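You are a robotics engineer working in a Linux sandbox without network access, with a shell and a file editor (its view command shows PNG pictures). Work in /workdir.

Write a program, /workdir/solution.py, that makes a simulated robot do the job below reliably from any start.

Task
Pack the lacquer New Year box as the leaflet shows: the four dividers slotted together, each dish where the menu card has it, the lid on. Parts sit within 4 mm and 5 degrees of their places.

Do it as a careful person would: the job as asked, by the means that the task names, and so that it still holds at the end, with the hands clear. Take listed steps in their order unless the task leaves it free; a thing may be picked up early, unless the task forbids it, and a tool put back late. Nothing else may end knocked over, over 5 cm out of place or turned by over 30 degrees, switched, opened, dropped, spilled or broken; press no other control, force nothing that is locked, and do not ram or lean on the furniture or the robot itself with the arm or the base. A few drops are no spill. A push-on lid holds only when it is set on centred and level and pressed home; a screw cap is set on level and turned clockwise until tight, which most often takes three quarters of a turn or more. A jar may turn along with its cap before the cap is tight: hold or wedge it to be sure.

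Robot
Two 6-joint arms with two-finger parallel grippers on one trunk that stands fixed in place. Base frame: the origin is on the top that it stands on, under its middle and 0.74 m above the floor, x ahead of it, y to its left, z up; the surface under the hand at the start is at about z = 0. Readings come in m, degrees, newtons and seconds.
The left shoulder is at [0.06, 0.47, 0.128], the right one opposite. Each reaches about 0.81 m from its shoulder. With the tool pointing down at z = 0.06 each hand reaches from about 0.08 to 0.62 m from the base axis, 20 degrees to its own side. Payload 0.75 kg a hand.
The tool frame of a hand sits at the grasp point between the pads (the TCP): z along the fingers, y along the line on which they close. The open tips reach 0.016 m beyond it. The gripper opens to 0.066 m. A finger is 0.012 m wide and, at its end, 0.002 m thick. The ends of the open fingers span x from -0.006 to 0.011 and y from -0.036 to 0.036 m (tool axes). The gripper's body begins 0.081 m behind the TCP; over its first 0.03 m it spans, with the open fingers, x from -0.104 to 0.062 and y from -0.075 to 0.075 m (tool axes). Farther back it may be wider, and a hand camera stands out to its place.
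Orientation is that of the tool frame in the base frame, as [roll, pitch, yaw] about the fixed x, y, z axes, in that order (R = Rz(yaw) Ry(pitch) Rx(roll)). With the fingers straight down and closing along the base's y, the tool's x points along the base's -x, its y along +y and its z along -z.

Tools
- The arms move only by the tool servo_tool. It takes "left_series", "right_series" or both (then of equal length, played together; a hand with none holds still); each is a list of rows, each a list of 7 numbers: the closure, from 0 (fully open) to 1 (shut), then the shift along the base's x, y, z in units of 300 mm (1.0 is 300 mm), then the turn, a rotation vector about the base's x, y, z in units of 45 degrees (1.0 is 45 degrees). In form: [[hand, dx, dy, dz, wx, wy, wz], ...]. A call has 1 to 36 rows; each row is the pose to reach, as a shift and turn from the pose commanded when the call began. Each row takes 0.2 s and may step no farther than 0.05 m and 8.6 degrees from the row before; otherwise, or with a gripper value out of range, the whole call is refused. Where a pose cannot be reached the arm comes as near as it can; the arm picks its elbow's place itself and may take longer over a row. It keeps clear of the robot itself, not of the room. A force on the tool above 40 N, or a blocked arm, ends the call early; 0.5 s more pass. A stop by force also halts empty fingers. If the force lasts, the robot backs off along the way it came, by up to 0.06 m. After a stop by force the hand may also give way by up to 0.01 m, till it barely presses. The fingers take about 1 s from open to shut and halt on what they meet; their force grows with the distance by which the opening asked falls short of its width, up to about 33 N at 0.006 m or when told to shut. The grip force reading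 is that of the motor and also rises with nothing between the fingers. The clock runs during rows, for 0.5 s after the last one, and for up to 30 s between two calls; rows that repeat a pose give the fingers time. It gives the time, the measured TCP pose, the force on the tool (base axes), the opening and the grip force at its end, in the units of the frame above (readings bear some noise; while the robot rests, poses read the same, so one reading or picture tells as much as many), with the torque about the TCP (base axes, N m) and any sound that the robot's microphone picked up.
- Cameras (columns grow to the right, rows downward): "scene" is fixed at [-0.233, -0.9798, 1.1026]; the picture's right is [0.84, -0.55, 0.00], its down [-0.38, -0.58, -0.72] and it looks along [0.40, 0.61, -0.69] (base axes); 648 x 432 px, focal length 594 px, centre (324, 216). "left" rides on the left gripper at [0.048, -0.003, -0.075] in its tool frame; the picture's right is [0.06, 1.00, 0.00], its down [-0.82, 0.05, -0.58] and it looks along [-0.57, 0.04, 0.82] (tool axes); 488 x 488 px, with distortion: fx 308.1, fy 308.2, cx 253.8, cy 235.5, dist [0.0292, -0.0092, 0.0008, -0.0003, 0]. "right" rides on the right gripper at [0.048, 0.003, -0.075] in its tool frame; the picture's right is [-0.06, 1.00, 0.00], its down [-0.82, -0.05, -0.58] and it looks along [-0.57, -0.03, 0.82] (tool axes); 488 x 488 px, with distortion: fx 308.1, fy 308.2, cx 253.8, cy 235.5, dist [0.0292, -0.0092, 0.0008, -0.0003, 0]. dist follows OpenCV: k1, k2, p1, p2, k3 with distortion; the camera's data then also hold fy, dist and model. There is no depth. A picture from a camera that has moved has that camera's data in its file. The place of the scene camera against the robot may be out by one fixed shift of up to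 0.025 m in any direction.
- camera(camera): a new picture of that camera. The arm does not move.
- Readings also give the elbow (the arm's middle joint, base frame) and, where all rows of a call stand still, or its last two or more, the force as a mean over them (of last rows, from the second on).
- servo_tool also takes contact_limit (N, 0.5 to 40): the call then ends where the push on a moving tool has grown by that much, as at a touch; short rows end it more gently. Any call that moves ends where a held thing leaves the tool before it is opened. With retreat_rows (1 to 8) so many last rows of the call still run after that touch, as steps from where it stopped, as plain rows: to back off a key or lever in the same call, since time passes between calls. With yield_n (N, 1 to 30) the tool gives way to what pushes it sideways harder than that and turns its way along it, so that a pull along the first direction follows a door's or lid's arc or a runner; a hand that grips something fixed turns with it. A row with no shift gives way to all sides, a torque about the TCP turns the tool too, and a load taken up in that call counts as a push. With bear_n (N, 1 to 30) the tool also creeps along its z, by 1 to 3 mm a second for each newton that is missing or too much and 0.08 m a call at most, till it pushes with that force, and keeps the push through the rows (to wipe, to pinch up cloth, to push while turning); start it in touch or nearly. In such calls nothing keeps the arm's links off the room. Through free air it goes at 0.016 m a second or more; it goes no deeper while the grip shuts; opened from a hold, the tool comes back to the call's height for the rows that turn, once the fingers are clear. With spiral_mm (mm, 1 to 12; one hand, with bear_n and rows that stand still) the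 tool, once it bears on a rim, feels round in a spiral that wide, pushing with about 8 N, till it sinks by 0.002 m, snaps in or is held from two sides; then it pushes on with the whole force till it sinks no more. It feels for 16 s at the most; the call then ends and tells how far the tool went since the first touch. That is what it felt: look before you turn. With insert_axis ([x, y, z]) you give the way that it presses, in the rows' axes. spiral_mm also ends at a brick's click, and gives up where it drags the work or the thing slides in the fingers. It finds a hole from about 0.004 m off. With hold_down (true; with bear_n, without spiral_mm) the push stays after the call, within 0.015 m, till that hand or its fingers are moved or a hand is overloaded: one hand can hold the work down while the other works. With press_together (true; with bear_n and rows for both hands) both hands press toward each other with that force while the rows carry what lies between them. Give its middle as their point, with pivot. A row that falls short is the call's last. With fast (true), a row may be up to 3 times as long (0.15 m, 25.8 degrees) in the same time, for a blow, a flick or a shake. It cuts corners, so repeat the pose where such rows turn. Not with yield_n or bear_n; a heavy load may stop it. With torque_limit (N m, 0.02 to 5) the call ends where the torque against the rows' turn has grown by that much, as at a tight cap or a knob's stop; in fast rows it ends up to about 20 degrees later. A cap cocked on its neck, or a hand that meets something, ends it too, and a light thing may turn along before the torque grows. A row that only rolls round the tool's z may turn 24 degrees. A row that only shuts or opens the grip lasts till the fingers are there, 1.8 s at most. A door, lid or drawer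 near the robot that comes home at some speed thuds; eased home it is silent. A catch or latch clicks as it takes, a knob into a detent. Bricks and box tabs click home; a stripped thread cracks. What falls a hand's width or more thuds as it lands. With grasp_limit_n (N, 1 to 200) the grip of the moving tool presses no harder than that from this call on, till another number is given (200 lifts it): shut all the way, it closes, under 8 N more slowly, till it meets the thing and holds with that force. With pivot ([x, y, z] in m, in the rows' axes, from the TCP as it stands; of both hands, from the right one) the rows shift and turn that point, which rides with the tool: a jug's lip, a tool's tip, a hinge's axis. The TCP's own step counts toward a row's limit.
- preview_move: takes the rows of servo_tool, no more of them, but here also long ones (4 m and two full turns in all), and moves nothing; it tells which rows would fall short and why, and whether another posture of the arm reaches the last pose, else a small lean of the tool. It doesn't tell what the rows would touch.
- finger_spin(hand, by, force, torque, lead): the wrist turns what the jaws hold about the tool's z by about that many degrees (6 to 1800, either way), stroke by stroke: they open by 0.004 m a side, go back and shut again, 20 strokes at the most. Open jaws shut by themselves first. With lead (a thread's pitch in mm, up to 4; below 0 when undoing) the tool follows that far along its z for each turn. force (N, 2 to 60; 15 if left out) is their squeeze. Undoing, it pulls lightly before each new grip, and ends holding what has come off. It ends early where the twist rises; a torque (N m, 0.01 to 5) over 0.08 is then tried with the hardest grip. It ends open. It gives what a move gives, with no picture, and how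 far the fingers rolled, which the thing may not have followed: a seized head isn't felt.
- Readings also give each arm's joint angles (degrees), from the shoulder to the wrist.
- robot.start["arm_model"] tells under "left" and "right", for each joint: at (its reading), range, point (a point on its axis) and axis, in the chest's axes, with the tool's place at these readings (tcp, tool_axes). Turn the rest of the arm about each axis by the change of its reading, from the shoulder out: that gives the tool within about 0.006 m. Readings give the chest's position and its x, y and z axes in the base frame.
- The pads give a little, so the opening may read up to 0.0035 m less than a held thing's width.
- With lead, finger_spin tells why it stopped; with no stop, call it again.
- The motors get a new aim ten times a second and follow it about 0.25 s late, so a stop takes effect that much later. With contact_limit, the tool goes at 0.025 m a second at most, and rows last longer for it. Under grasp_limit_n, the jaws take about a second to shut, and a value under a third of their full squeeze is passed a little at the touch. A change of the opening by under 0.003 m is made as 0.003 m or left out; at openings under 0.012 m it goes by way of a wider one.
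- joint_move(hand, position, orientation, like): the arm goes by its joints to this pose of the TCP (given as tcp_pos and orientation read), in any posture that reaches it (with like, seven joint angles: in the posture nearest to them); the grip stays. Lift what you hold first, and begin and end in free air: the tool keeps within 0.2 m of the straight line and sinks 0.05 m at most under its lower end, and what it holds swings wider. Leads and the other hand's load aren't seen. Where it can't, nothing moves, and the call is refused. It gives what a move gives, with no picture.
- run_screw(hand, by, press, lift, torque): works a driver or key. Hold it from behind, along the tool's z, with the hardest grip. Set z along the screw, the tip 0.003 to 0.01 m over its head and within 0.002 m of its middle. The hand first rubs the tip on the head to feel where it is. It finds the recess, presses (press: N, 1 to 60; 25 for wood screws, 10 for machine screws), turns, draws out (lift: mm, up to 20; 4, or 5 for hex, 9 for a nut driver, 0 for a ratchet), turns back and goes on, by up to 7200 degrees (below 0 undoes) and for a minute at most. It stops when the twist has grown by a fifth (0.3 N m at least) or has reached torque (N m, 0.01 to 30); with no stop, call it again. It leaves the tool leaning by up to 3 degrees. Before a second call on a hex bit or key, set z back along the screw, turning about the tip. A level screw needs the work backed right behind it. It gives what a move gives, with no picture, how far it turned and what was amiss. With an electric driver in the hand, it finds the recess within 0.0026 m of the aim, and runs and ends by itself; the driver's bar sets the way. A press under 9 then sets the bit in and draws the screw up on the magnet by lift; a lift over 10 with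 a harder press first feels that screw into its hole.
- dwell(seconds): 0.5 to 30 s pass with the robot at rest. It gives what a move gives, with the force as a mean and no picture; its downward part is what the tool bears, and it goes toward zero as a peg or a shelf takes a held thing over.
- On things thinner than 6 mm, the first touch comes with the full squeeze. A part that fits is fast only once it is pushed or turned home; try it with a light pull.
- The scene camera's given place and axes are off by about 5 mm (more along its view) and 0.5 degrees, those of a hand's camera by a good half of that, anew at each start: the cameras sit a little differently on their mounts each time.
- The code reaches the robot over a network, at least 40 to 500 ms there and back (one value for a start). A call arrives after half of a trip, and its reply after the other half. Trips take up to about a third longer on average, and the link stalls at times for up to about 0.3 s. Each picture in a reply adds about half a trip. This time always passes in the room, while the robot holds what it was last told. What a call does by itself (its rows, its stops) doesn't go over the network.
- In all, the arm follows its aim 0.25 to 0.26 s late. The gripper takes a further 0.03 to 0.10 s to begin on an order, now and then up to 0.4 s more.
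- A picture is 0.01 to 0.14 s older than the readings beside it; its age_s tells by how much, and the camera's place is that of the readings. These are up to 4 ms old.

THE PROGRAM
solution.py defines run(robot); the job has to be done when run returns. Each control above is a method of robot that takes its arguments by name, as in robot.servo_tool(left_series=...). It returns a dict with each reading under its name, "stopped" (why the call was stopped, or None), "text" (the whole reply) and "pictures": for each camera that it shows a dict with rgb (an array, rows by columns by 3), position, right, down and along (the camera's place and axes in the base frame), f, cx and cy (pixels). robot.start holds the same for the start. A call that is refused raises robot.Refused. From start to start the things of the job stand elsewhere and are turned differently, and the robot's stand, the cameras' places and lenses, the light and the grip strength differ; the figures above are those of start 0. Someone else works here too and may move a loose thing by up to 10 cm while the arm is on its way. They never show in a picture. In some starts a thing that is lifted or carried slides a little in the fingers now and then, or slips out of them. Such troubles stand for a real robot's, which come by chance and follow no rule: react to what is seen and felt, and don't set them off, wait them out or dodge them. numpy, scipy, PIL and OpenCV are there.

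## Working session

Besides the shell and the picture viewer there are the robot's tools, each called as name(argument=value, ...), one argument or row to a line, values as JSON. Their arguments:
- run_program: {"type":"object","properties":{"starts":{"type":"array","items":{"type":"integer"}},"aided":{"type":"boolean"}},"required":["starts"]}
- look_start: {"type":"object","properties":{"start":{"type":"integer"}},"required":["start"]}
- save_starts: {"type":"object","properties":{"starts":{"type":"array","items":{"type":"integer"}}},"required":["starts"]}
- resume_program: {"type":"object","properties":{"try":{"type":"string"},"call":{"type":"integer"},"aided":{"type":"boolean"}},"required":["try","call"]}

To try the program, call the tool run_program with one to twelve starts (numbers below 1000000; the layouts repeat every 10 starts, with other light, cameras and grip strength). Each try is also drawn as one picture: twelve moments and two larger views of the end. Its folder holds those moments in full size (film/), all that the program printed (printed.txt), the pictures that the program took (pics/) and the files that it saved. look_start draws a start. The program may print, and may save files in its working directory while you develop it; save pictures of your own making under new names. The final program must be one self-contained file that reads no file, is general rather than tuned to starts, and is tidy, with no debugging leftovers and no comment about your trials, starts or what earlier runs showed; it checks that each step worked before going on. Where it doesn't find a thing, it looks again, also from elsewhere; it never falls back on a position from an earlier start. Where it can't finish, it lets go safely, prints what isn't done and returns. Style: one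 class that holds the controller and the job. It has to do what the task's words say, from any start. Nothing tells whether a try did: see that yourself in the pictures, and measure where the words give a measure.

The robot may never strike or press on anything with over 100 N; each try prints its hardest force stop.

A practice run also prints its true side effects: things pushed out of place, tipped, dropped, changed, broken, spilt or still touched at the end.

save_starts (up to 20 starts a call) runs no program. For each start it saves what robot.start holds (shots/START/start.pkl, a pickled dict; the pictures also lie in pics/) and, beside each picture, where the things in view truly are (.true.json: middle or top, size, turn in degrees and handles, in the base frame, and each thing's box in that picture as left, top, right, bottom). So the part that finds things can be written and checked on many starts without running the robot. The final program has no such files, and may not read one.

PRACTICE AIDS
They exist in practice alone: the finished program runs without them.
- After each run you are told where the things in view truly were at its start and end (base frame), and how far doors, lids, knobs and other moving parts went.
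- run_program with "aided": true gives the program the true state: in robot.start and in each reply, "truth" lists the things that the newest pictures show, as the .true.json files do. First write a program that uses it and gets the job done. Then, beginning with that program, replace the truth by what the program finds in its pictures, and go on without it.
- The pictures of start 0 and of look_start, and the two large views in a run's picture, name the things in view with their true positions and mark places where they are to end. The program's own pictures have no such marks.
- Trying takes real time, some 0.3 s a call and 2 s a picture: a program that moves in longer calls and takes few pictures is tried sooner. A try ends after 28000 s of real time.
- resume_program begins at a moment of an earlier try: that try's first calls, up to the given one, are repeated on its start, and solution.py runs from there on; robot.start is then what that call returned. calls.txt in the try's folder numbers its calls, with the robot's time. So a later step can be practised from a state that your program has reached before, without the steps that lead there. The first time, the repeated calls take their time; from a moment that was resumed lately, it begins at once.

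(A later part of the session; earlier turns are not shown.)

View /workdir/v/a.png

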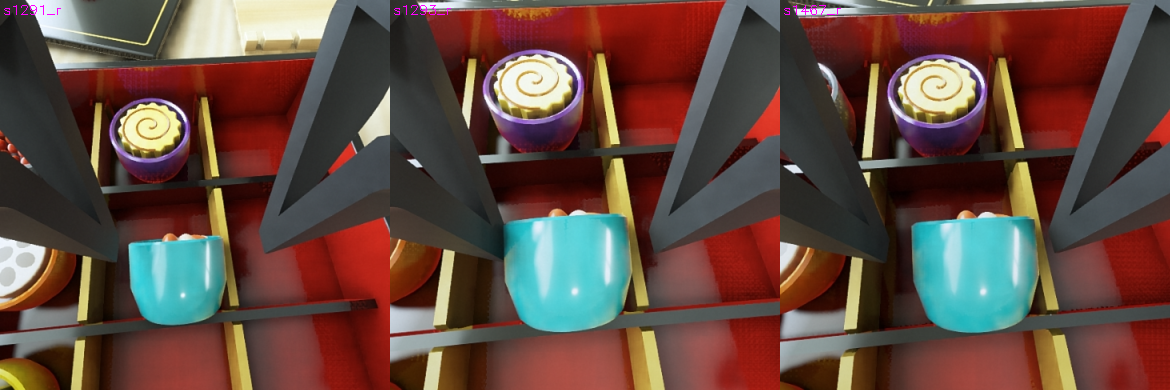

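```bash
cd /workdir; cat build.sh; wc -l src/*.py final.py; cat src/c_ctl.py
```

```text
cat /workdir/src/[a-z]_*.py > /workdir/main.py
python3 - <<'P'
import re
L=[l for l in open('/workdir/main.py') if not l.rstrip().endswith('# dev') and not l.strip().startswith('self.note(')]
s=''.join(L).replace(', pixels=pixels[good])',')')
s=re.sub(r'\n{4,}','\n\n\n',s)
open('/workdir/final.py','w').write(s)
P
   301 src/a_geom.py
   384 src/b_vision.py
   878 src/c_ctl.py
  1521 final.py
  3084 total


class Packer:
    """The controller of both arms and the job."""

    def __init__(self, robot):
        self.robot = robot
        self.arms = {name: make_arm(robot.start, name) for name in HANDS}
        self.left, self.right = self.arms["left"], self.arms["right"]
        self.read(robot.start)
        for arm in self.arms.values():
            arm.command = arm.q.copy()
        self.box = self.lid = self.rack = self.menu = None
        self.dividers, self.dishes, self.packed, self.covered = 0, {}, {}, False
        self.shifts, self.missed = Counter(), flat(0.3, 0.1)

    def work(self):
        """Does the steps in the leaflet's order; if one cannot be done, says what is left."""
        steps = [("find the box and the lid", self.survey_right), ("read the menu card", self.survey_menu)]
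        steps += [("fit divider %d" % (number + 1), self.pack_divider, number) for number in range(len(SEATS))]
        steps += [("fill cell %d of the menu card" % (cell + 1), self.pack_dish, cell) for cell in ORDER]
        steps += [("check the dishes", self.check_dishes), ("put the lid on", self.put_lid)]
        del steps[:self.skip]  # dev
        try:
            while steps:
                self.attempt(*steps[0][1:])
                self.mark(steps[0][0])  # dev
                del steps[0]
        except (Trouble, self.robot.Refused) as trouble:
            print("Stopped: %s. Not done: %s." % (trouble, ", ".join(step[0] for step in steps)))
        for arm in self.arms.values():
            with suppress(Trouble, self.robot.Refused):
                self.park(arm)

    def attempt(self, step, *what):
        """Does a step; after trouble it frees the hands and begins that step anew."""
        for left in reversed(range(TRIES)):
            try:
                return step(*what)
            except (Trouble, self.robot.Refused) as trouble:
                self.note("TROUBLE", trouble)
                for arm in self.arms.values():
                    self.let_go(arm)
                if not left:
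                    raise trouble

    def let_go(self, arm):
        """Puts a thing that is held in the air back where it was taken, and brings the empty hand up."""
        with suppress(Trouble):
            if arm.held is not None and arm.taken is not None:
                self.travel(arm, flat(z=0.035) @ arm.taken)
                self.approach(arm, arm.taken, 0.03, 0.018, 0.003)
                self.lower(arm, arm.taken, 0.014, -0.002)
        with suppress(Trouble):
            if arm.held is not None or tool_pose(arm)[2, 3] < 0.11:
                self.release(arm)

    # ------------------------------------------------------------ moving

    def read(self, reply):
        """Takes over the readings; the tool's pose refines the rounded joint angles."""
        weights = np.array([1e4] * 3 + [1500.0] * 3)
        for name, arm in self.arms.items():
            q = np.radians(reply[name + "_joint angles"])[JOINTS]
            turn = Rotation.from_euler("xyz", reply[name + "_orientation"], degrees=True).as_matrix()
            state = chain(arm, q)
            J = jacobian(*state) * weights[:, None]
            miss = gap(state[0], pose(turn, reply[name + "_tcp_pos"])) * weights
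            arm.q = q + np.linalg.solve(J.T @ J + 1500 ** 2 * np.eye(6), J.T @ miss)
            arm.width = reply[name + "_width"]

    def send(self, arm, commands, **options):
        """Plays joint commands as rows. False if the arm fell short of them."""
        rows = [arm.command]
        for command in commands:
            step, last = gap(*chain(arm, [rows[-1], command])[0]), rows[-1]
            parts = int(max(np.linalg.norm(step[:3]) / 0.045, np.linalg.norm(step[3:]) / 0.135)) + 1
            rows += [last + (command - last) * (part + 1) / parts for part in range(parts)]
        for first in range(0, len(rows) - 1, 36):
            base, *poses = chain(arm, rows[first:first + 37])[0]
            series = [[float(arm.closure), *(gap(base, T) / ROW_UNITS).tolist()] for T in poses]
            reply = self.robot.servo_tool(**{arm.name + "_series": series}, **options)
            self.read(reply)
            arm.command = rows[first + len(poses)].copy()
            short = reply["stopped"] or "out of reach" in reply["text"]
            if short:
                arm.command = arm.q + lag_matrix(arm, arm.q) @ arm.lag[:18]
                arm.lag_cov[:6, :6] += np.diag([0.01] * 3 + [0.03] * 3) ** 2
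            if arm.held is not None and ("left the tool" in reply["text"] or arm.width < arm.span / 2):
                arm.held, self.missed = None, tool_pose(arm)
                raise Trouble("a part slipped out of the %s hand" % arm.name)
            if reply["stopped"]:
                raise Trouble("the %s arm met something" % arm.name)
            if short:
                return False
        return True

    def move(self, arm, goal, step=0.04, free=True):
        """Goes straight to goal, leading each joint by its friction; in free air it learns that lead."""
        end, start, here = reach(arm, goal, 1.5), arm.q.copy(), tool_pose(arm)
        if end is None:
            raise Trouble("a pose is out of the %s arm's reach" % arm.name)
        shift = goal[:3, 3] - here[:3, 3]
        count = int(1.4 * max(np.linalg.norm(shift) / step, abs(end - start).max() / (3 * step))) + 1
        slack = arm.command - arm.q - lag_matrix(arm, arm.q) @ arm.lag[:18]
        commands, sides, q = [], np.zeros(6), start
        shares = np.linspace(0, 1, count + 1)[1:]
        for ahead in route(arm, goal, end, shares ** 2 * (3 - 2 * shares)):
            moving = abs(ahead - q) > np.radians(0.03)
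            sides, q = np.where(moving, np.sign(ahead - q), sides), np.where(moving, ahead, q)
            commands.append(q + lag_matrix(arm, q) @ arm.lag[:18] + np.where(sides, sides * arm.lag[18:], slack))
        if self.send(arm, commands + commands[-1:]) and free:
            self.learn(arm, sides, start)
        return gap(tool_pose(arm), goal)

    def learn(self, arm, sides, start):
        """Kalman update of the lead from the joints that were driven in the last move."""
        travel = np.linalg.norm(arm.q - start)
        arm.lag_cov += np.diag(np.r_[np.zeros(6), [np.radians(0.06) ** 2 + (0.003 * travel) ** 2] * 6,
                                     np.zeros(6), [np.radians(0.015) ** 2] * 6])
        H = np.hstack([lag_matrix(arm, arm.q), np.diag(sides)])[sides != 0]
        miss = (arm.command - arm.q)[sides != 0] - H @ arm.lag
        noise = np.radians(0.08 + 0.1 * min(travel, 1.0)) ** 2 + (0.3 * miss) ** 2
        gain = arm.lag_cov @ H.T @ np.linalg.inv(H @ arm.lag_cov @ H.T + np.diag(noise))
        arm.lag = arm.lag + gain @ miss
        arm.lag[18:] = np.maximum(arm.lag[18:], 0)
        arm.lag_cov = arm.lag_cov - gain @ H @ arm.lag_cov

    def settle(self, arm, goal, within, step=0.04):
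        """Moves, then corrects until the tool is at goal; a degree counts as 1.5 mm."""
        for _ in range(4):
            miss = self.move(arm, goal, step)
            if max(np.linalg.norm(miss[:3]), 0.086 * np.linalg.norm(miss[3:])) < within:
                break
        self.note("settle", _, miss * 1e3)
        if np.linalg.norm(miss[:3]) > 0.006:
            raise Trouble("the %s hand did not get to its place" % arm.name)

    def approach(self, arm, goal, top, bottom, within, radius=0.0):
        """Comes down toward goal in short steps through free air, and again until it keeps to the vertical."""
        for _ in range(4):
            for height in np.linspace(top, bottom, 4):
                miss = self.move(arm, flat(z=height) @ goal, 0.008)
                if miss[2] < -0.008:
                    raise Trouble("something is in the way of the %s hand" % arm.name)
            self.note("approach", miss * 1e3)
            if np.linalg.norm(miss[:2]) + radius * abs(miss[5]) < within and abs(miss[2]) < 0.0015:
                return

    def lower(self, arm, goal, top, bottom):
        """Lowers the held thing from top to bottom above goal or until it rests; gives the height that it came to."""
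        arm.taken = None
        for height in [*np.arange(top, bottom + 0.002, -0.004), bottom]:
            miss = self.move(arm, flat(z=height) @ goal, 0.004, free=False)
            if miss[2] < -0.003:
                break
        self.note("lower", height, miss * 1e3)
        return height - miss[2]

    def press_home(self, arm, goal, top, bottom):
        """Lowers the held thing into its seat; if it rests on an edge, feels around for the way in."""
        middle = goal @ arm.held
        height = self.lower(arm, goal, top, bottom - 0.004)
        for x, y, yaw in WIGGLES:
            if height < bottom + 0.003:
                break
            height = self.lower(arm, middle @ flat(x, y, 0, yaw) @ inverse(arm.held), height + 0.003, bottom - 0.004)

    def is_clear(self, arm, goal):
        """Whether the arm can come down to goal without meeting the robot itself, with a little room to spare."""
        inward = arm.points[0, :2] - goal[:2, 3]
        q = reach(arm, flat(*0.003 * inward / np.linalg.norm(inward)) @ goal)
        if q is None:
            return False
        base, middle, last = chain(arm, [arm.command, (arm.q + q) / 2, q + lag_matrix(arm, q) @ arm.lag[:18]])[0]
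        rows = [[arm.closure, *(gap(base, T) / ROW_UNITS).tolist()]
                for T in (flat(z=0.06) @ middle, flat(z=0.1) @ last, last)]
        return "short" not in self.robot.preview_move(**{arm.name + "_series": rows})["text"]

    def fingers(self, arm, width, force=200):
        arm.closure = float(np.clip(1 - width / OPEN, 0, 1))
        self.send(arm, [arm.command] * 2, grasp_limit_n=force)

    def hold(self, arm, T, span, force=200):
        """Shuts the fingers on the thing at T, which is span wide and gets centred between them."""
        self.fingers(arm, 0, force)
        self.note("width", arm.width)
        if abs(arm.width - span) > 0.0015 + 0.03 * span:
            raise Trouble("the %s hand missed its grip" % arm.name)
        arm.held, arm.span, arm.taken = inverse(tool_pose(arm)) @ T, span, tool_pose(arm)
        up = arm.held[:3, 2]
        arm.held[1, 3] = -up[1] * (0.01 - arm.held[2, 3]) / up[2]

    def release(self, arm):
        """Eases off, opens the fingers a little and draws them back along their length."""
        if arm.held is not None:
            self.move(arm, flat(z=-0.001) @ tool_pose(arm), free=False)
        arm.held = None
        if arm.closure == 1:
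            self.fingers(arm, max(arm.width + 0.0075, 0.015))
        for back, step in ((0.02, 0.01), (0.035, 0.04)):
            goal = tool_pose(arm) @ flat(z=-back)
            self.move(arm, self.above(arm, goal, goal[2, 3]), step)

    def above(self, arm, T, height):
        """T raised to height, and drawn in toward the shoulder as far as the reach asks."""
        inward = arm.points[0, :2] - T[:2, 3]
        for back in np.arange(0, 0.1, 0.01):
            raised = flat(*back * inward / np.linalg.norm(inward), height - T[2, 3]) @ T
            if reach(arm, raised) is not None:
                break
        return raised

    def travel(self, arm, goal, height=0.12):
        """Rises to height if lower, crosses over, and comes down to goal."""
        here = tool_pose(arm)
        if here[2, 3] < height - 0.01:
            self.move(arm, self.above(arm, here, height))
        if goal[2, 3] < height - 0.01:
            self.move(arm, self.above(arm, goal, height))
        self.move(arm, goal)

    # ------------------------------------------------------------ looking and calibrating

    def look(self, arm):
        return make_view(self.robot.camera(camera=arm.name)["pictures"][arm.name], arm)

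    def viewpoint(self, arm, target, yaw, pitch, roll, distance):
        """The nearest safe pose to the wanted one from which the camera has target in sight, or None."""
        for change in (0, 10, -10, 20, -20, -30, -40):
            for further in (0, 0.04, -0.04, 0.08, 0.14):
                T = hand_pose([0, 0, 0], yaw, pitch + change, roll)
                T[:3, 3] = target - T[:3, :3] @ (SIGHT * (distance + further) + MOUNTS[arm.name][:3])
                around = np.linalg.norm(T[:2, 3] - arm.points[0, :2])
                if (T[2, 3] > 0.12 and T[0, 3] < 0.43 and around > 0.16 and np.linalg.norm(T[:2, 3]) > 0.2
                        and reach(arm, T, 8) is not None):
                    return T
        return None

    def find_square(self, view, thing, near=None):
        """Pose of the box or the lid in this view, or None; near is where it last was."""
        spot, model = (spot_box, box_edges) if thing == "box" else (spot_lid, lid_edges)
        score, guess = spot(view, *(((0.35, -0.2), 0.5) if near is None else (near[:2, 3], 0.27)))
        if score < 0.2:
            return None
        found = fit(view, guess, model, [0.02] * 3 + [0.08] * 3, (30, 18, 10, 6, 3, 2, 2))
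        return found if found.count > 45 and found.share > 0.45 else None

    def calibrate(self, arm, sightings):
        """Finds the arm's errors and the things' places that explain the sightings, and each one's misfit."""
        names = sorted({name for name, _ in sightings})
        places = {name: level(tool_pose(arm, found.q) @ arm.mount @ found.local) for name, found in sightings}
        postures, size = np.array([found.q for _, found in sightings]), 6 * len(sightings)
        spread = np.r_[ERROR_SPREAD, [0.3] * 3 * len(names)]

        def things(x):
            return {name: places[name] @ flat(a, b, 0, np.degrees(c))
                    for name, (a, b, c) in zip(names, x[18:].reshape(-1, 3))}

        def misfit(x):
            offsets, mount, base = arm_errors(arm, x)
            cameras, at = base @ chain(arm, postures + offsets)[0] @ mount, things(x)
            seen = [found.root @ untwist(inverse(camera @ found.local) @ at[name]) + found.rest
                    for camera, (name, found) in zip(cameras, sightings)]
            return np.concatenate(seen + [x / spread])

        x = np.r_[arm.errors, np.zeros(3 * len(names))]
        for tolerance in (1e3, 30, 10, 5, 5, 5):
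            miss = misfit(x)
            J = np.array([misfit(x + d) - miss for d in np.eye(len(x)) * 1e-6]).T / 1e-6
            misfits = np.linalg.norm(miss[:size].reshape(-1, 6), axis=1)
            weights = np.r_[np.repeat(1 / np.sqrt(1 + (misfits / tolerance) ** 2), 6), np.ones(len(miss) - size)]
            x = x - np.linalg.lstsq(J * weights[:, None], miss * weights, rcond=None)[0]
< truncated lines 288-611 >
...stage, and grips it; gives the place where it stood."""
        def goal(back):
            return dish_pinch(self.dishes[name], grip.yaw, grip.lean) @ flat(z=-back)

        self.travel(arm, self.above(arm, goal(0.06), goal(0.06)[2, 3]))
        self.fingers(arm, grip.width)
        self.follow_dish(arm, name, 0.012)
        self.settle(arm, goal(0.026), 0.0015)
        self.follow_dish(arm, name, 0.003)
        self.settle(arm, goal(0), 0.0012, 0.015)
        self.hold(arm, self.follow_dish(arm, name, 0.004), DISH_GRIP, DISH_SQUEEZE)
        return self.dishes.pop(name)

    def set_dish(self, arm, name, grip, target):
        """Carries the held dish to target, or just lifts it across if that is close by, and sets it down."""
        goal = hand_pose([0, 0, 0], grip.yaw, grip.lean)
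        goal[:3, 3] = target[:3, 3] - (goal @ arm.held)[:3, 3]
        if apart(tool_pose(arm) @ arm.held, target) > 0.018:
            self.move(arm, self.above(arm, tool_pose(arm), 0.08), 0.02)
            self.travel(arm, self.above(arm, goal, goal[2, 3] + 0.06))
            self.look(arm)  # dev
            self.settle(arm, flat(z=0.035) @ goal, 0.002, 0.02)
            self.approach(arm, goal, 0.028, 0.014, 0.0012)
        else:
            self.move(arm, flat(z=0.012) @ tool_pose(arm), 0.01)
            self.approach(arm, goal, 0.016, 0.007, 0.0008)
        self.dishes[name] = target
        self.lower(arm, goal, min(tool_pose(arm)[2, 3] - goal[2, 3] - 0.004, 0.01), -0.003)
        self.look(arm)  # dev
        self.release(arm)
        self.follow_dish(arm, name, 0.035)

    def plan_dish(self, name, cell):
        """The next move for a dish: to its cell or, if the right arm cannot do that, to a spot between the arms."""
        source = self.dishes[name]
        if np.linalg.norm(source[:2, 3] - self.right.points[0, :2]) < 0.63:
            self.make_way(self.right)
            plan = self.dish_plan(self.right, name, source, cell, (0, -15, 15, -25))
            if plan:
                return plan
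        for arm in (self.left, self.right):
            self.make_way(arm)
            for spot in self.free_spots(name):
                plan = self.dish_plan(arm, name, source, spot, (0, -15, -25, -35))
                if plan:
                    return plan
        raise Trouble("there is no room to grip the %s dish" % name)

    def in_cell(self, name, place, cell, slack=0.0):
        """Whether a dish is close enough to the middle of its cell; each try to centre it loosens that a little."""
        return apart(place, self.box @ cell) < min(0.002 + slack + 0.0004 * self.shifts[name], 0.0033)

    def pack_dish(self, number):
        """Brings the dish that the menu card has at this number into its cell."""
        name, cell = self.menu[number], flat(*CELLS[number])
        for _ in range(7):
            if name not in self.dishes:
                self.find_dish(name)
            source = self.dishes[name]
            if self.in_cell(name, source, cell):
                del self.dishes[name]
                self.packed[name] = cell
                return
            close = apart(source, self.box @ cell) < 0.015
            self.shifts[name] += close
            plan = self.plan_dish(name, self.box @ cell)
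            self.note("plan", name, plan.arm.name, self.dishes[name][:2, 3], plan.target[:2, 3], plan.take.lean, *[(round(g.yaw), round(float(g.room) * 1e3, 1)) for g in (plan.take, plan.put)])
            place = self.take_dish(plan.arm, name, plan.take)
            if close and plan.target[2, 3] > 0:
                plan.put, plan.target = plan.take, flat(*(place - source)[:2, 3]) @ plan.target
            self.set_dish(plan.arm, name, plan.put, plan.target)
            if plan.target[2, 3] > 0:
                place = self.see_dish(self.locate("box"), name, self.dishes[name], 0.01, 0.65)
                if place is not None:
                    self.dishes[name] = place
        raise Trouble("the %s dish is not in its cell" % name)

    def check_dishes(self):
        """Looks over the full box, and sets right any dish that has shifted."""
        for number in ORDER:
            if self.menu[number] not in self.packed:
                self.pack_dish(number)
        unseen, self.packed = self.packed, {}
        for yaw in (0, 90, 45, 135, -45):
            view = unseen and self.inspect(self.right, self.box[:2, 3], (heading(self.box) + yaw, 15, 0, 0.25))
            for name, cell in list(unseen.items()) if view and self.track(view, "box") else ():
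                place = self.see_dish(view, name, self.box @ cell, 0.02, 0.6)
                if place is not None and self.in_cell(name, place, unseen.pop(name), 0.0007):
                    self.packed[name] = cell
                elif place is not None:
                    self.dishes[name] = place
        self.missed = self.box
        if len(self.packed) < len(CELLS):
            raise Trouble("a dish has shifted in its cell")

    # ------------------------------------------------------------ a dish that has gone astray

    def nearest_arm(self, place):
        return min(self.arms.values(), key=lambda arm: np.linalg.norm(place[:2] - arm.points[0, :2]))

    def look_round(self, place, distance):
        """Pictures of a place from as many as four sides."""
        arm = self.nearest_arm(place)
        self.make_way(arm)
        views = (self.inspect(arm, place, (outward(arm, place) + yaw, pitch, 0, distance)) for yaw, pitch in ROUND_VIEWS)
        return list(islice(filter(None, views), 4))

    def vacant(self, points, name):
        """Those of the points at which this dish could be, clear of the other dishes."""
        for T in self.other_dishes(name):
            points = points[np.linalg.norm(points - apply(T, [0, 0, DISH_MIDDLE]), axis=1) > 0.034]
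        return points

    def likely_places(self, name):
        """Yields places where the middle of a dish may be, looking ever farther from where it went missing."""
        if name in self.dishes:
            yield apply(self.dishes.pop(name), [0, 0, DISH_MIDDLE])
        missed = self.missed[:2, 3]
        for place in [missed] + sorted(SEARCH_PLACES, key=lambda place: np.linalg.norm(place - missed)):
            views, matches = self.look_round(place, 0.27), []
            for centre in block(place, 0.08, [0], 0.08):
                top = 0.075 if extent(self.box, centre) < BOX_HALF + 0.04 else 0.026
                middles = self.vacant(block(centre, 0.04, np.arange(0.019, top, 0.003), 0.0025), name)
                if len(middles):
                    matches.append(match_dish(views, name, self.box, middles, directions(70)))
            for match in sorted(matches, key=lambda match: -match.score)[:2]:
                self.note("likely", name, place, match.score, match.pose[:3, 3])
                if match.score > 0.4:
                    yield match.pose[:3, 3]

    def examine(self, name, near):
        """Looks at a dish from close by. If it stands properly its place is noted; else gives its pose, or None."""
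        views = self.look_round(near, 0.2)
        floor = flat(*near[:2], BOX_FLOOR * (extent(self.box, near) < BOX_HALF))
        places = [T for T in (self.see_dish(view, name, floor, 0.02, 0.68) for view in views) if T is not None]
        if 2 * len(places) > len(views):
            self.dishes[name] = places[0]
            return None
        heights = np.arange(max(near[2] - 0.014, 0.016), near[2] + 0.014, 0.002)
        rough = match_dish(views, name, self.box, block(near, 0.014, heights, 0.002), directions(150)).pose
        middles, axes = block(rough[:2, 3], 0.003, rough[2, 3] + np.linspace(-0.003, 0.003, 13), 0.0005), directions(2500)
        match = match_dish(views, name, self.box, middles, axes[axes @ rough[:3, 2] > 0.965])
        self.note("examine", name, len(views), match.outline, match.score, match.pose[:3, 3] * 1e3, match.pose[:3, 2])
        return match.pose if match.outline > 0.43 and match.score > 0.55 and len(self.vacant(middles, name)) else None

    def find_dish(self, name):
        """Searches for a dish until it stands where it can be taken; one that has tipped over is stood up."""
        self.survey_dishes()
        for _ in range(6):
            for near in self.likely_places(name):
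                dish = self.examine(name, near)
                if name in self.dishes:
                    return
                if dish is not None:
                    self.stand_up(name, dish)
                    break
            else:
                raise Trouble("the %s dish was not found" % name)
        raise Trouble("the %s dish could not be stood up" % name)

    def tipped_grip(self, arm, name, dish):
        """A grip on a tipped dish: a deep one with room, from which the hand can turn it far toward upright."""
        grips = []
        for middle, span, tilt in dish_holds(dish):
            if middle[2, 2] < -0.62 and abs(middle[2, 1]) < 0.5:
                for depth, (slack, aside) in product((0.008, 0.002, -0.003), OPENINGS):
                    goal = middle @ flat(-0.004, aside, depth - TIP)
                    room = min(0.004, *(self.room(goal, span + part * slack, name) for part in (1, 0.6, 0.2)))
                    cost = (tilt / 60 + 0.5 * middle[2, 2] + abs(middle[2, 1]) + 60 * abs(aside)
                            - 100 * depth - 330 * room - 20 * slack)
                    if room > 0.0005:
                        grips.append(Record(cost=cost, goal=goal, span=span, width=span + slack))
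                        grips[-1].about = (tilt, depth, aside, room, middle[2, :3])  # dev
        for grip in sorted(grips, key=lambda grip: grip.cost):
            if reach(arm, flat(z=0.04) @ grip.goal) is not None and self.is_clear(arm, grip.goal):
                return grip
        return None

    def upright_goal(self, arm, name, held):
        """Where to put a dish that is held like this, turned as far toward upright as the hand can lean."""
        def tilt(lean):
            return np.degrees(np.arccos((hand_pose([0, 0, 0], 0, lean) @ held)[2, 2]))

        spots = self.free_spots(name)
        for lean in sorted(range(-55, 45, 5), key=lambda lean: max(tilt(lean), 15) + 0.2 * abs(lean)):
            for spot, yaw in product(spots, sorted(range(-150, 180, 30), key=abs)):
                goal = hand_pose(spot[:3, 3], outward(arm, spot[:2, 3]) + yaw, lean)
                goal[2, 3] = -apply(goal @ held, DISH_RINGS)[..., 2].min()
                if (self.room(goal, 0.056, name) > 0.003 and reach(arm, flat(z=0.06) @ goal) is not None
                        and self.is_clear(arm, goal)):
                    self.note("upright goal", lean, yaw, "tilt", tilt(lean), spot[:2, 3])
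                    return goal
        raise Trouble("there is no room to stand the %s dish up" % name)

    def stand_up(self, name, dish):
        """Takes a tipped dish, turns it toward upright and puts it on a free spot of the table."""
        first = self.nearest_arm(dish[:3, 3])
        for arm in sorted(self.arms.values(), key=lambda arm: arm is not first):
            self.make_way(arm)
            grip = self.tipped_grip(arm, name, dish)
            if grip:
                break
        else:
            raise Trouble("there is no room to grip the tipped %s dish" % name)
        self.note("tipped grip", arm.name, grip.span, grip.width, *grip.about)
        held = inverse(grip.goal) @ dish
        goal = self.upright_goal(arm, name, held)
        up = np.array([0, 0, 1]) - grip.goal[2, 1] * grip.goal[:3, 1]
        self.missed = dish
        self.travel(arm, self.above(arm, flat(*0.05 * up) @ grip.goal, grip.goal[2, 3] + 0.07))
        self.fingers(arm, grip.width)
        self.settle(arm, flat(*0.03 * up) @ grip.goal, 0.001)
        self.look(arm)  # dev
        self.settle(arm, grip.goal, 0.0012, 0.01)
        self.look(arm)  # dev
        self.hold(arm, pose(np.eye(3), dish[:3, 3]), grip.span, 2 * DISH_SQUEEZE)
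        self.move(arm, flat(*0.03 * up) @ grip.goal, 0.015)
        self.look(arm)  # dev
        self.travel(arm, self.above(arm, hand_pose(goal[:3, 3], heading(goal)), 0.12))
        self.move(arm, flat(z=0.06) @ goal)
        self.settle(arm, flat(z=0.018) @ goal, 0.003, 0.02)
        self.dishes[name] = self.missed = level(goal @ held)
        self.lower(arm, goal, 0.012, -0.004)
        self.look(arm)  # dev
        self.release(arm)

    # ------------------------------------------------------------ the lid

    def lid_on_box(self):
        """The lid's full pose if it lies on the box, else None."""
        for yaw in (45, 0):
            view = self.inspect(self.right, self.box[:2, 3], (heading(self.box) + yaw, 5, 0, 0.28))
            score, guess = spot_lid(view, self.box[:2, 3], 0.2, LID_SEAT) if view else (0, None)
            if score > 0.2 and apart(guess, self.box) < 0.06:
                found = fit(view, guess, lid_edges, [0.01] * 3 + [0.05] * 3, (18, 10, 6, 3, 2, 2))
                self.note("lid on box", score, found.count, found.share, untwist(inverse(self.box @ flat(z=LID_SEAT)) @ found.pose) * 1e3)
                if found.count > 45 and found.share > 0.45:
                    return found.pose
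        return None

    def put_lid(self):
        """Takes the lid by its knob, from the table or from where it lies askew on the box, and seats it."""
        arm = self.right
        self.make_way(arm)
        lid = self.lid_on_box() if self.covered else None
        if lid is None:
            self.locate("box")
            self.locate("lid")
            self.travel(arm, flat(z=0.07) @ knob_pinch(self.lid))
            if not self.track(self.look(arm), "lid"):
                raise Trouble("the lid is not where it was")
            lid = self.lid
        grip = knob_pinch(lid)
        self.travel(arm, self.above(arm, grip, grip[2, 3] + 0.05))
        self.fingers(arm, 0.05)
        self.settle(arm, flat(z=0.025) @ grip, 0.0015)
        self.settle(arm, grip, 0.001, 0.015)
        self.hold(arm, level(lid, lid[2, 3]), KNOB_GRIP)
        goal = self.box @ flat(z=LID_SEAT) @ inverse(arm.held)
        self.move(arm, self.above(arm, grip, goal[2, 3] + 0.035), 0.02)
        self.look(arm)  # dev
        self.covered, shift = True, goal[:3, 3] - grip[:3, 3]
        self.move(arm, flat(min(shift[0], 0), 0.1 * shift[1], shift[2] + 0.035) @ grip, 0.02)
        self.move(arm, flat(z=0.035) @ goal, 0.025)
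        self.approach(arm, goal, 0.031, 0.019, 0.001, 0.1)
        self.look(arm)  # dev
        self.press_home(arm, goal, 0.015, 0)
        self.look(arm)  # dev
        self.release(arm)
        lid = self.lid_on_box()
        if lid is None or apply(lid, OUTWARD * BOX_HALF)[:, 2].max() > LID_SEAT + 0.003:
            raise Trouble("the lid does not sit on the box")

    skip = 0  # dev
    def mark(self, *what):  # dev
        pass  # dev
    def note(self, *what):  # dev
        pass  # dev


def run(robot):
    Packer(robot).work()
```

```bash
cd /workdir; sed -n 286,612p src/c_ctl.py
```

```text
        if arm.closure:
            self.fingers(arm, OPEN)
        return self.look(arm)

    def park(self, arm):
        goal = hand_pose([0.25, 0.35, 0.22] if arm is self.left else [0.3, -0.38, 0.2])
        if apart(tool_pose(arm), goal) > 0.02:
            self.travel(arm, goal)

    def make_way(self, arm):
        self.park(self.left if arm is self.right else self.right)

    def survey_right(self):
        """Finds the box and the lid, and calibrates the right arm on them."""
        arm, sightings, things = self.right, [], {}
        self.make_way(arm)
        for thing, searches, angles in (
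                ("box", [(0.35, -0.17), (0.35, -0.35), (0.33, 0.0)],
                 [(100, 25, 0, 0.24), (130, 5, -10, 0.24), (50, -5, 12, 0.24), (-40, 15, -10, 0.22)]),
                ("lid", [(0.45, -0.45), (0.35, -0.55), (0.45, -0.25)],
                 [(65, 15, 10, 0.22), (45, 0, -12, 0.2), (0, 25, 0, 0.2), (-35, 0, 12, 0.22), (-65, 10, -8, 0.22)])):
            pending = [(place, (yaw, 12, 0, 0.3)) for yaw in (0, 45, -30) for place in searches]
            while pending:
                place, angle = pending.pop(0)
                view = self.inspect(arm, things[thing][:2, 3] if place is None else place, angle)
                found = view and self.find_square(view, thing, things.get(thing))
                if found:
                    if thing not in things:
                        pending = [(None, angle) for angle in angles]
                    sightings.append((thing, found))
                    things, misfits = self.calibrate(arm, sightings)
                    arm.calibrated = len(sightings) >= 4
            if thing not in things:
                raise Trouble("the %s was not found" % thing)
        self.note("right", misfits.round(1))
        if (misfits < 8).sum() < 6:
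            raise Trouble("the right arm could not be calibrated")
        self.box, self.lid = things["box"], things["lid"]

    def survey_menu(self):
        for aside in (0.02, 0.08, -0.04, 0.15, -0.1, 0.25):
            for x, z, pitch in ((0.35, 0.16, -20), (0.39, 0.18, -25)):
                self.travel(self.right, hand_pose([x, self.lid[1, 3] + aside, z], 0, pitch))
                self.menu = read_menu(self.look(self.right), self.lid[1, 3] + aside)
                if self.menu:
                    return
        raise Trouble("the menu card could not be read")

    def track(self, view, thing):
        """Checks the place of the box or the lid in a view and updates it; False if it is not seen there."""
        model = box_edges if thing == "box" else lid_edges
        found = fit(view, getattr(self, thing), model, PLANAR, (6, 3, 2, 2))
        self.note("track", thing, found.count, found.share, untwist(inverse(getattr(self, thing)) @ found.pose)[[0, 1, 5]] * 1e3)
        if found.count < 30 or found.share < 0.5:
            return False
        setattr(self, thing, level(found.pose))
        return True

    def locate(self, thing):
        """A picture of the box or the lid from above; searches for it if it is not where it was."""
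        self.make_way(self.right)
        for yaw, pitch, distance in ((45, 5, 0.24), (0, 12, 0.3), (90, 15, 0.28), (45, 5, 0.26)):
            near = getattr(self, thing)
            view = self.inspect(self.right, near[:2, 3], (heading(near) + yaw, pitch, 0, distance))
            if view and self.track(view, thing):
                return view
            found = view and self.find_square(view, thing, near)
            if found:
                self.note("MOVED", thing, untwist(inverse(near) @ found.pose) * 1e3)
                setattr(self, thing, level(found.pose))
        raise Trouble("the %s was lost from sight" % thing)

    # ------------------------------------------------------------ the dividers

    def find_rack(self, slots):
        """Looks for the row of dividers that are still in the rack."""
        for place, yaw in (((0.23, -0.41), 90), ((0.23, -0.33), 50), ((0.25, -0.52), 90), ((0.23, -0.41), 0)):
            view = self.inspect(self.right, place, (yaw, 20, 0, 0.28))
            if view:
                score, rack = spot_dividers(view, place, 0.2, range(-180, 180, 3), slots, (self.box, self.lid))
                self.note("rack", score, rack[:2, 3], heading(rack))
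                if score > 0.33:
                    return rack
        raise Trouble("the dividers were not found")

    def find_divider(self, slots):
        """Measures, from straight above, the first of the dividers that are left in the rack."""
        arm, (at, colour) = self.right, next(iter(slots.items()))
        guess, self.rack = (self.find_rack(slots) if self.rack is None else self.rack) @ flat(at, 0, RACK_FLOOR), None
        above = hand_pose([0, 0, 0], along(guess), 28)
        above[:3, 3] = guess[:3, 3] + [0, 0, 0.235] - above[:3, :3] @ arm.mount[:3, 3]
        self.travel(arm, above)
        self.fingers(arm, OPEN)
        view, model = self.look(arm), divider_edges(colour)
        found = fit(view, guess, model, [0.004, 0.001, 0.0002, 0.002, 0.002, 0.05], (8, 5, 3))
        shift, clarity = lengthwise(view, found.pose, colour, 0.035)
        found = fit(view, found.pose @ flat(0, shift), model, [0.002, 0.0001, 0.0002, 0.002, 0.002, 0.02], (2, 2))
        self.note("divider", found.count, found.share, shift, clarity, untwist(inverse(guess) @ found.pose) * 1e3)
        if found.count < 35 or clarity < 0.9:
            raise Trouble("a %s divider is not in its place in the rack" % colour)
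        self.rack = level(found.pose @ flat(-at))
        return level(found.pose, RACK_FLOOR)

    def divider_grip(self, divider):
        """A grip in the middle or, next to the arm's own foot, one toward an end, leaning outward if need be."""
        arm = self.right
        if (divider[:2, 3] - arm.points[0, :2]) @ divider[:2, 1] < 0:
            divider = divider @ flat(yaw=180)
        grips = [pinch(apply(divider, [0, 0, 0.014]), along(divider), 0, 0.008)]
        grips += [pinch(apply(end, [0, offset, 0.014 + 0.1 * max(offset - 0.02, 0)]), heading(end) + 90 * side,
                        lean * side, 0.008)
                  for offset, lean in OFF_CENTRE for end in (divider, divider @ flat(yaw=180)) for side in (-1, 1)]
        for grip in grips:
            if self.is_clear(arm, grip):
                self.note("grip", (inverse(divider) @ grip)[1, 3], heading(grip), grip[:3, 2])
                return grip
        raise Trouble("a divider stands too near the arm's foot")

    def take_divider(self, slots):
        arm, divider = self.right, self.find_divider(slots)
        self.fingers(arm, 0.018)
        grip = self.divider_grip(divider)
        away = grip[:2, 3] - arm.points[0, :2]
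        aside = flat(*away * max(0.24 / np.linalg.norm(away) - 1, 0), 0.09) @ grip
        self.move(arm, aside)
        self.move(arm, flat(z=0.06) @ grip)
        self.settle(arm, flat(z=0.025) @ grip, 0.0015)
        self.settle(arm, grip, 0.001, 0.01)
        self.hold(arm, divider, DIVIDER_GRIP)
        view, model = self.look(arm), divider_edges(next(iter(slots.values())))
        found = fit(view, view.tool @ arm.held, model, [0.002, 1e-4, 1e-4, 1e-3, 0.002, 0.02], (10, 5, 3, 2))
        self.note("in hand", found.count, untwist(inverse(view.tool @ arm.held) @ found.pose) * 1e3)
        if found.count >= 12:
            arm.held = inverse(view.tool) @ found.pose
        self.move(arm, flat(z=0.025) @ grip, 0.01)
        self.move(arm, flat(z=0.08) @ grip)
        self.move(arm, aside)

    def set_divider(self, seat):
        """Lowers the held divider into the box askew, so that its ends clear the walls, then squares and seats it."""
        arm, held = self.right, self.right.held

        def goal(seat, height=0.0, askew=0.0):
            return self.box @ seat @ flat(z=height, yaw=askew) @ inverse(held)

        seats = [T for T in (seat, seat @ flat(yaw=180))
                 if all(reach(arm, goal(T, *stage)) is not None for stage in ((0, 0), (0.04, 0), (0.075, 15)))]
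        if not seats:
            raise Trouble("a divider's seat is out of reach")
        seat = min(seats, key=lambda T: abs(wrap(heading(goal(T)) - 45)))
        outline = apply(inverse(held), hand_outline(0) * [1, 0, 1])
        over_wall = outline[abs(abs(outline[:, 1]) - BOX_HALF) < 0.0075, 2].min(initial=1)
        bottom = max(BOX_TOP + 0.005 - BOX_FLOOR - over_wall, 0)
        self.note("bottom", bottom)
        self.travel(arm, goal(seat, 0.075, 15))
        self.look(arm)  # dev
        self.settle(arm, goal(seat, 0.06, 15), 0.0015)
        self.settle(arm, goal(seat, 0.04, 15), 0.0008, 0.01)
        self.move(arm, goal(seat, 0.04), 0.01)
        self.approach(arm, goal(seat), 0.039, 0.028, 0.001, 0.1)
        self.dividers += 1
        self.press_home(arm, goal(seat), 0.024, bottom)
        self.look(arm)  # dev
        self.release(arm)

    def is_seated(self, seat, colour):
        """Whether the divider's top edge runs where it should, seen aslant; an end that sits high shows as a shift."""
        model = divider_edges(colour) if colour == "gold" else divider_outline
        for yaw in (45, 135, -45):
            view = self.inspect(self.right, seat[:2, 3], (heading(self.box) + yaw, -15, 0, 0.25))
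            if view:
                found = fit(view, seat, model, [0.002, 1e-4, 1e-4, 1e-3, 1e-3, 0.02], (5, 3, 2))
                x, *_, turn = untwist(inverse(seat) @ found.pose)
                self.note("seated", found.count, found.share, x * 1e3, turn * 1e2)
                if found.count > 18 and found.share > 0.55 and abs(x) + 0.1 * abs(turn) < 0.0032:
                    return True
        return False

    def reseat(self, seat):
        """Takes hold of a divider that rests on the box's guides, which lines it up, and presses it down."""
        arm, seat = self.right, self.box @ seat
        grip = pinch(apply(seat, [0, 0, 0.024]), along(seat), 0, 0.004)
        self.travel(arm, flat(z=0.05) @ grip)
        self.fingers(arm, 0.02)
        self.settle(arm, flat(z=0.035) @ grip, 0.0015)
        self.approach(arm, grip, 0.012, 0, 0.001, 0.1)
        self.hold(arm, seat @ flat(z=0.013), DIVIDER_GRIP)
        self.press_home(arm, seat @ inverse(arm.held), 0.009, 0)
        self.release(arm)

    def pack_divider(self, number):
        seat, slots = flat(*SEATS[number]), dict(list(RACK.items())[number:])
        self.locate("box")
        if self.dividers == number:
            self.take_divider(slots)
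            self.set_divider(seat)
        else:
            self.reseat(seat)
        self.locate("box")
        if not self.is_seated(self.box @ seat, next(iter(slots.values()))):
            raise Trouble("a divider is not down in its guides")

    # ------------------------------------------------------------ the dishes

    def survey_dishes(self):
        """Finds the dishes on the table with the left hand's camera; the first time, it calibrates that arm."""
        arm, sightings, first = self.left, [], not self.left.calibrated
        self.make_way(arm)
        for angles in ((-70, 0, 0, 0.3), (-100, 10, 10, 0.28), (-35, 0, -10, 0.28)) if first else ():
            view = self.inspect(arm, self.box[:2, 3], angles)
            found = view and self.find_square(view, "box", self.box)
            if found:
                sightings.append(("box", found))
                self.calibrate(arm, sightings)
        arm.calibrated = True
        wanted, places, looks = [name for name in DISHES if name not in self.packed], {}, {}
        for count, (target, angles) in enumerate(TABLE_VIEWS):
            view = self.inspect(arm, target, angles)
            for found in spot_dishes(view, flat(0.35, 0.08), 0.33, 0.5) if view else ():
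                if extent(self.box, found.pose[:3, 3]) > BOX_HALF:
                    key = next((key for key, T in places.items() if apart(T, found.pose) < 0.025), str(len(places)))
                    places[key] = level(found.pose)
                    looks.setdefault(key, []).append(found.kinds)
                    sightings.append((key, bearing(view, found.pose)))
            if first and places:
                things, misfits = self.calibrate(arm, sightings)
                places = {key: things[key] for key in places}
                self.note("left", misfits.round(1))
            if count >= 4 * first and places:
                unlike = np.array([np.median(kinds, 0) for kinds in looks.values()])
                unlike = unlike[:, [list(DISHES).index(name) for name in wanted]]
                self.dishes = {wanted[kind]: list(places.values())[place] for place, kind
                               in zip(*linear_sum_assignment(np.minimum(unlike, 6))) if unlike[place, kind] < 4.5}
                if len(self.dishes) == len(wanted):
                    return

    def other_dishes(self, name):
        places = {**self.dishes, **{other: self.box @ cell for other, cell in self.packed.items()}}
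        return [T for other, T in places.items() if other != name]

    def room(self, goal, width, without):
        """The least distance from the hand at goal to the table, the box, the leaflet and the other dishes."""
        points = apply(goal, hand_outline(width))
        size, z = extent(self.box, points), points[:, 2]
        across = abs(abs(apply(inverse(self.box), points)[:, :2]) - SLOT).min(1) - DIVIDER[0] / 2
        gaps = [(np.maximum(BOX_INNER - size, size - BOX_HALF), z - BOX_TOP), (size - BOX_HALF, z - BOX_FLOOR),
                (np.maximum(across, size - BOX_INNER), z - BOX_FLOOR - DIVIDER[2])]
        for T in self.other_dishes(without):
            gaps.append((np.linalg.norm(points[:, :2] - T[:2, 3], axis=1) - DISH_RADIUS, z - T[2, 3] - DISH_RIM - 0.004))
        leaflet = max(0.5, goal[0, 3] + 0.05) + 0.5 * z - points[:, 0]
        table = z - 0.1 * np.linalg.norm(points - goal[:3, 3], axis=1)
        return min(leaflet.min(), table.min(), np.max(gaps, axis=1).min())

    def dish_grip(self, arm, name, place, lean, width):
        """The grip with that lean on a dish at place that has the most room, and that room; or None."""
        grips = []
        for yaw in heading(self.box) + np.arange(0, 360, 15):
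            grip = dish_pinch(place, yaw, lean)
            room = self.room(grip, width, name)
            grips.append((min(room, 0.008) - 1e-5 * abs(wrap(yaw - outward(arm, place[:2, 3]))), room, grip))
        for _, room, grip in sorted(grips, key=lambda grip: -grip[0]):
            if room > 0 and reach(arm, flat(z=0.04) @ grip) is not None and self.is_clear(arm, grip):
                return Record(room=room, yaw=heading(grip), lean=lean, width=width)
        return None

    def dish_plan(self, arm, name, source, target, leans):
        """Grips with one lean, so that the dish stays level, for taking it at source and setting it at target."""
        best = None
        for lean in leans:
            take = self.dish_grip(arm, name, source, lean, 0.055 if source[2, 3] > 0.003 else 0.062)
            put = take and self.dish_grip(arm, name, target, lean, 0.052)
            if put and (best is None or min(take.room, put.room) > best.room):
                best = Record(arm=arm, take=take, put=put, target=target, room=min(take.room, put.room))
                if best.room > 0.004:
                    break
        return best

    def free_spots(self, name):
        """Places on the table that both arms reach, the best first."""
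        spots = []
        for x, y, _ in (grid(0.14, 0.01) + [0.3, 0, 0]).reshape(-1, 3):
            room = min([apart(flat(x, y), T) - 0.065 for other, T in self.dishes.items() if other != name]
                       + [extent(self.box, [x, y, 0]) - BOX_HALF - 0.045, 0.025])
            far = max(np.linalg.norm(arm.points[0, :2] - [x, y]) for arm in self.arms.values())
            if room > 0 and far < 0.64:
                spots.append((min(room, 0.015) * 4 + room - max(far, 0.55) - 0.05 * abs(x - 0.25), x, y))
        chosen = []
        for _, x, y in sorted(spots, reverse=True):
            if all(apart(flat(x, y), T) > 0.04 for T in chosen):
                chosen.append(flat(x, y))
        return chosen[:4]

    def see_dish(self, view, name, near, half, least):
        """Pose of this dish in the view, within half of near and on the same level; or None."""
        kind = list(DISHES).index(name)
        dishes = [found for found in spot_dishes(view, near, half, least) if found.kinds[kind] < found.kinds.min() + 1]
        found = max(dishes, key=lambda found: found.score - 0.1 * found.kinds[kind], default=None)
        self.note("see", name, *(found and (found.score, found.kinds[kind], found.kinds.min(), untwist(inverse(near) @ found.pose)[:2] * 1e3) or ()))
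        return found and level(found.pose, near[2, 3])

    def follow_dish(self, arm, name, within):
        """Measures a dish again from where the hand is; trouble if it is not within that distance of its last place."""
        before = self.missed = self.dishes.pop(name)
        place = self.see_dish(self.look(arm), name, before, 0.035, 0.4)
        if place is not None:
            self.dishes[name] = place
        if place is None or apart(place, before) > within:
            raise Trouble("the %s dish is not where it was" % name)
        return place

    def take_dish(self, arm, name, grip):
        """Closes in on a dish, measuring it anew at each stage, and grips it; gives the place where it stood."""
        def goal(back):
            return dish_pinch(self.dishes[name], grip.yaw, grip.lean) @ flat(z=-back)

        self.travel(arm, self.above(arm, goal(0.06), goal(0.06)[2, 3]))
        self.fingers(arm, grip.width)
        self.follow_dish(arm, name, 0.012)
        self.settle(arm, goal(0.026), 0.0015)
        self.follow_dish(arm, name, 0.003)
        self.settle(arm, goal(0), 0.0012, 0.015)
        self.hold(arm, self.follow_dish(arm, name, 0.004), DISH_GRIP, DISH_SQUEEZE)
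        return self.dishes.pop(name)

    def set_dish(self, arm, name, grip, target):
        """Carries the held dish to target, or just lifts it across if that is close by, and sets it down."""
        goal = hand_pose([0, 0, 0], grip.yaw, grip.lean)
```

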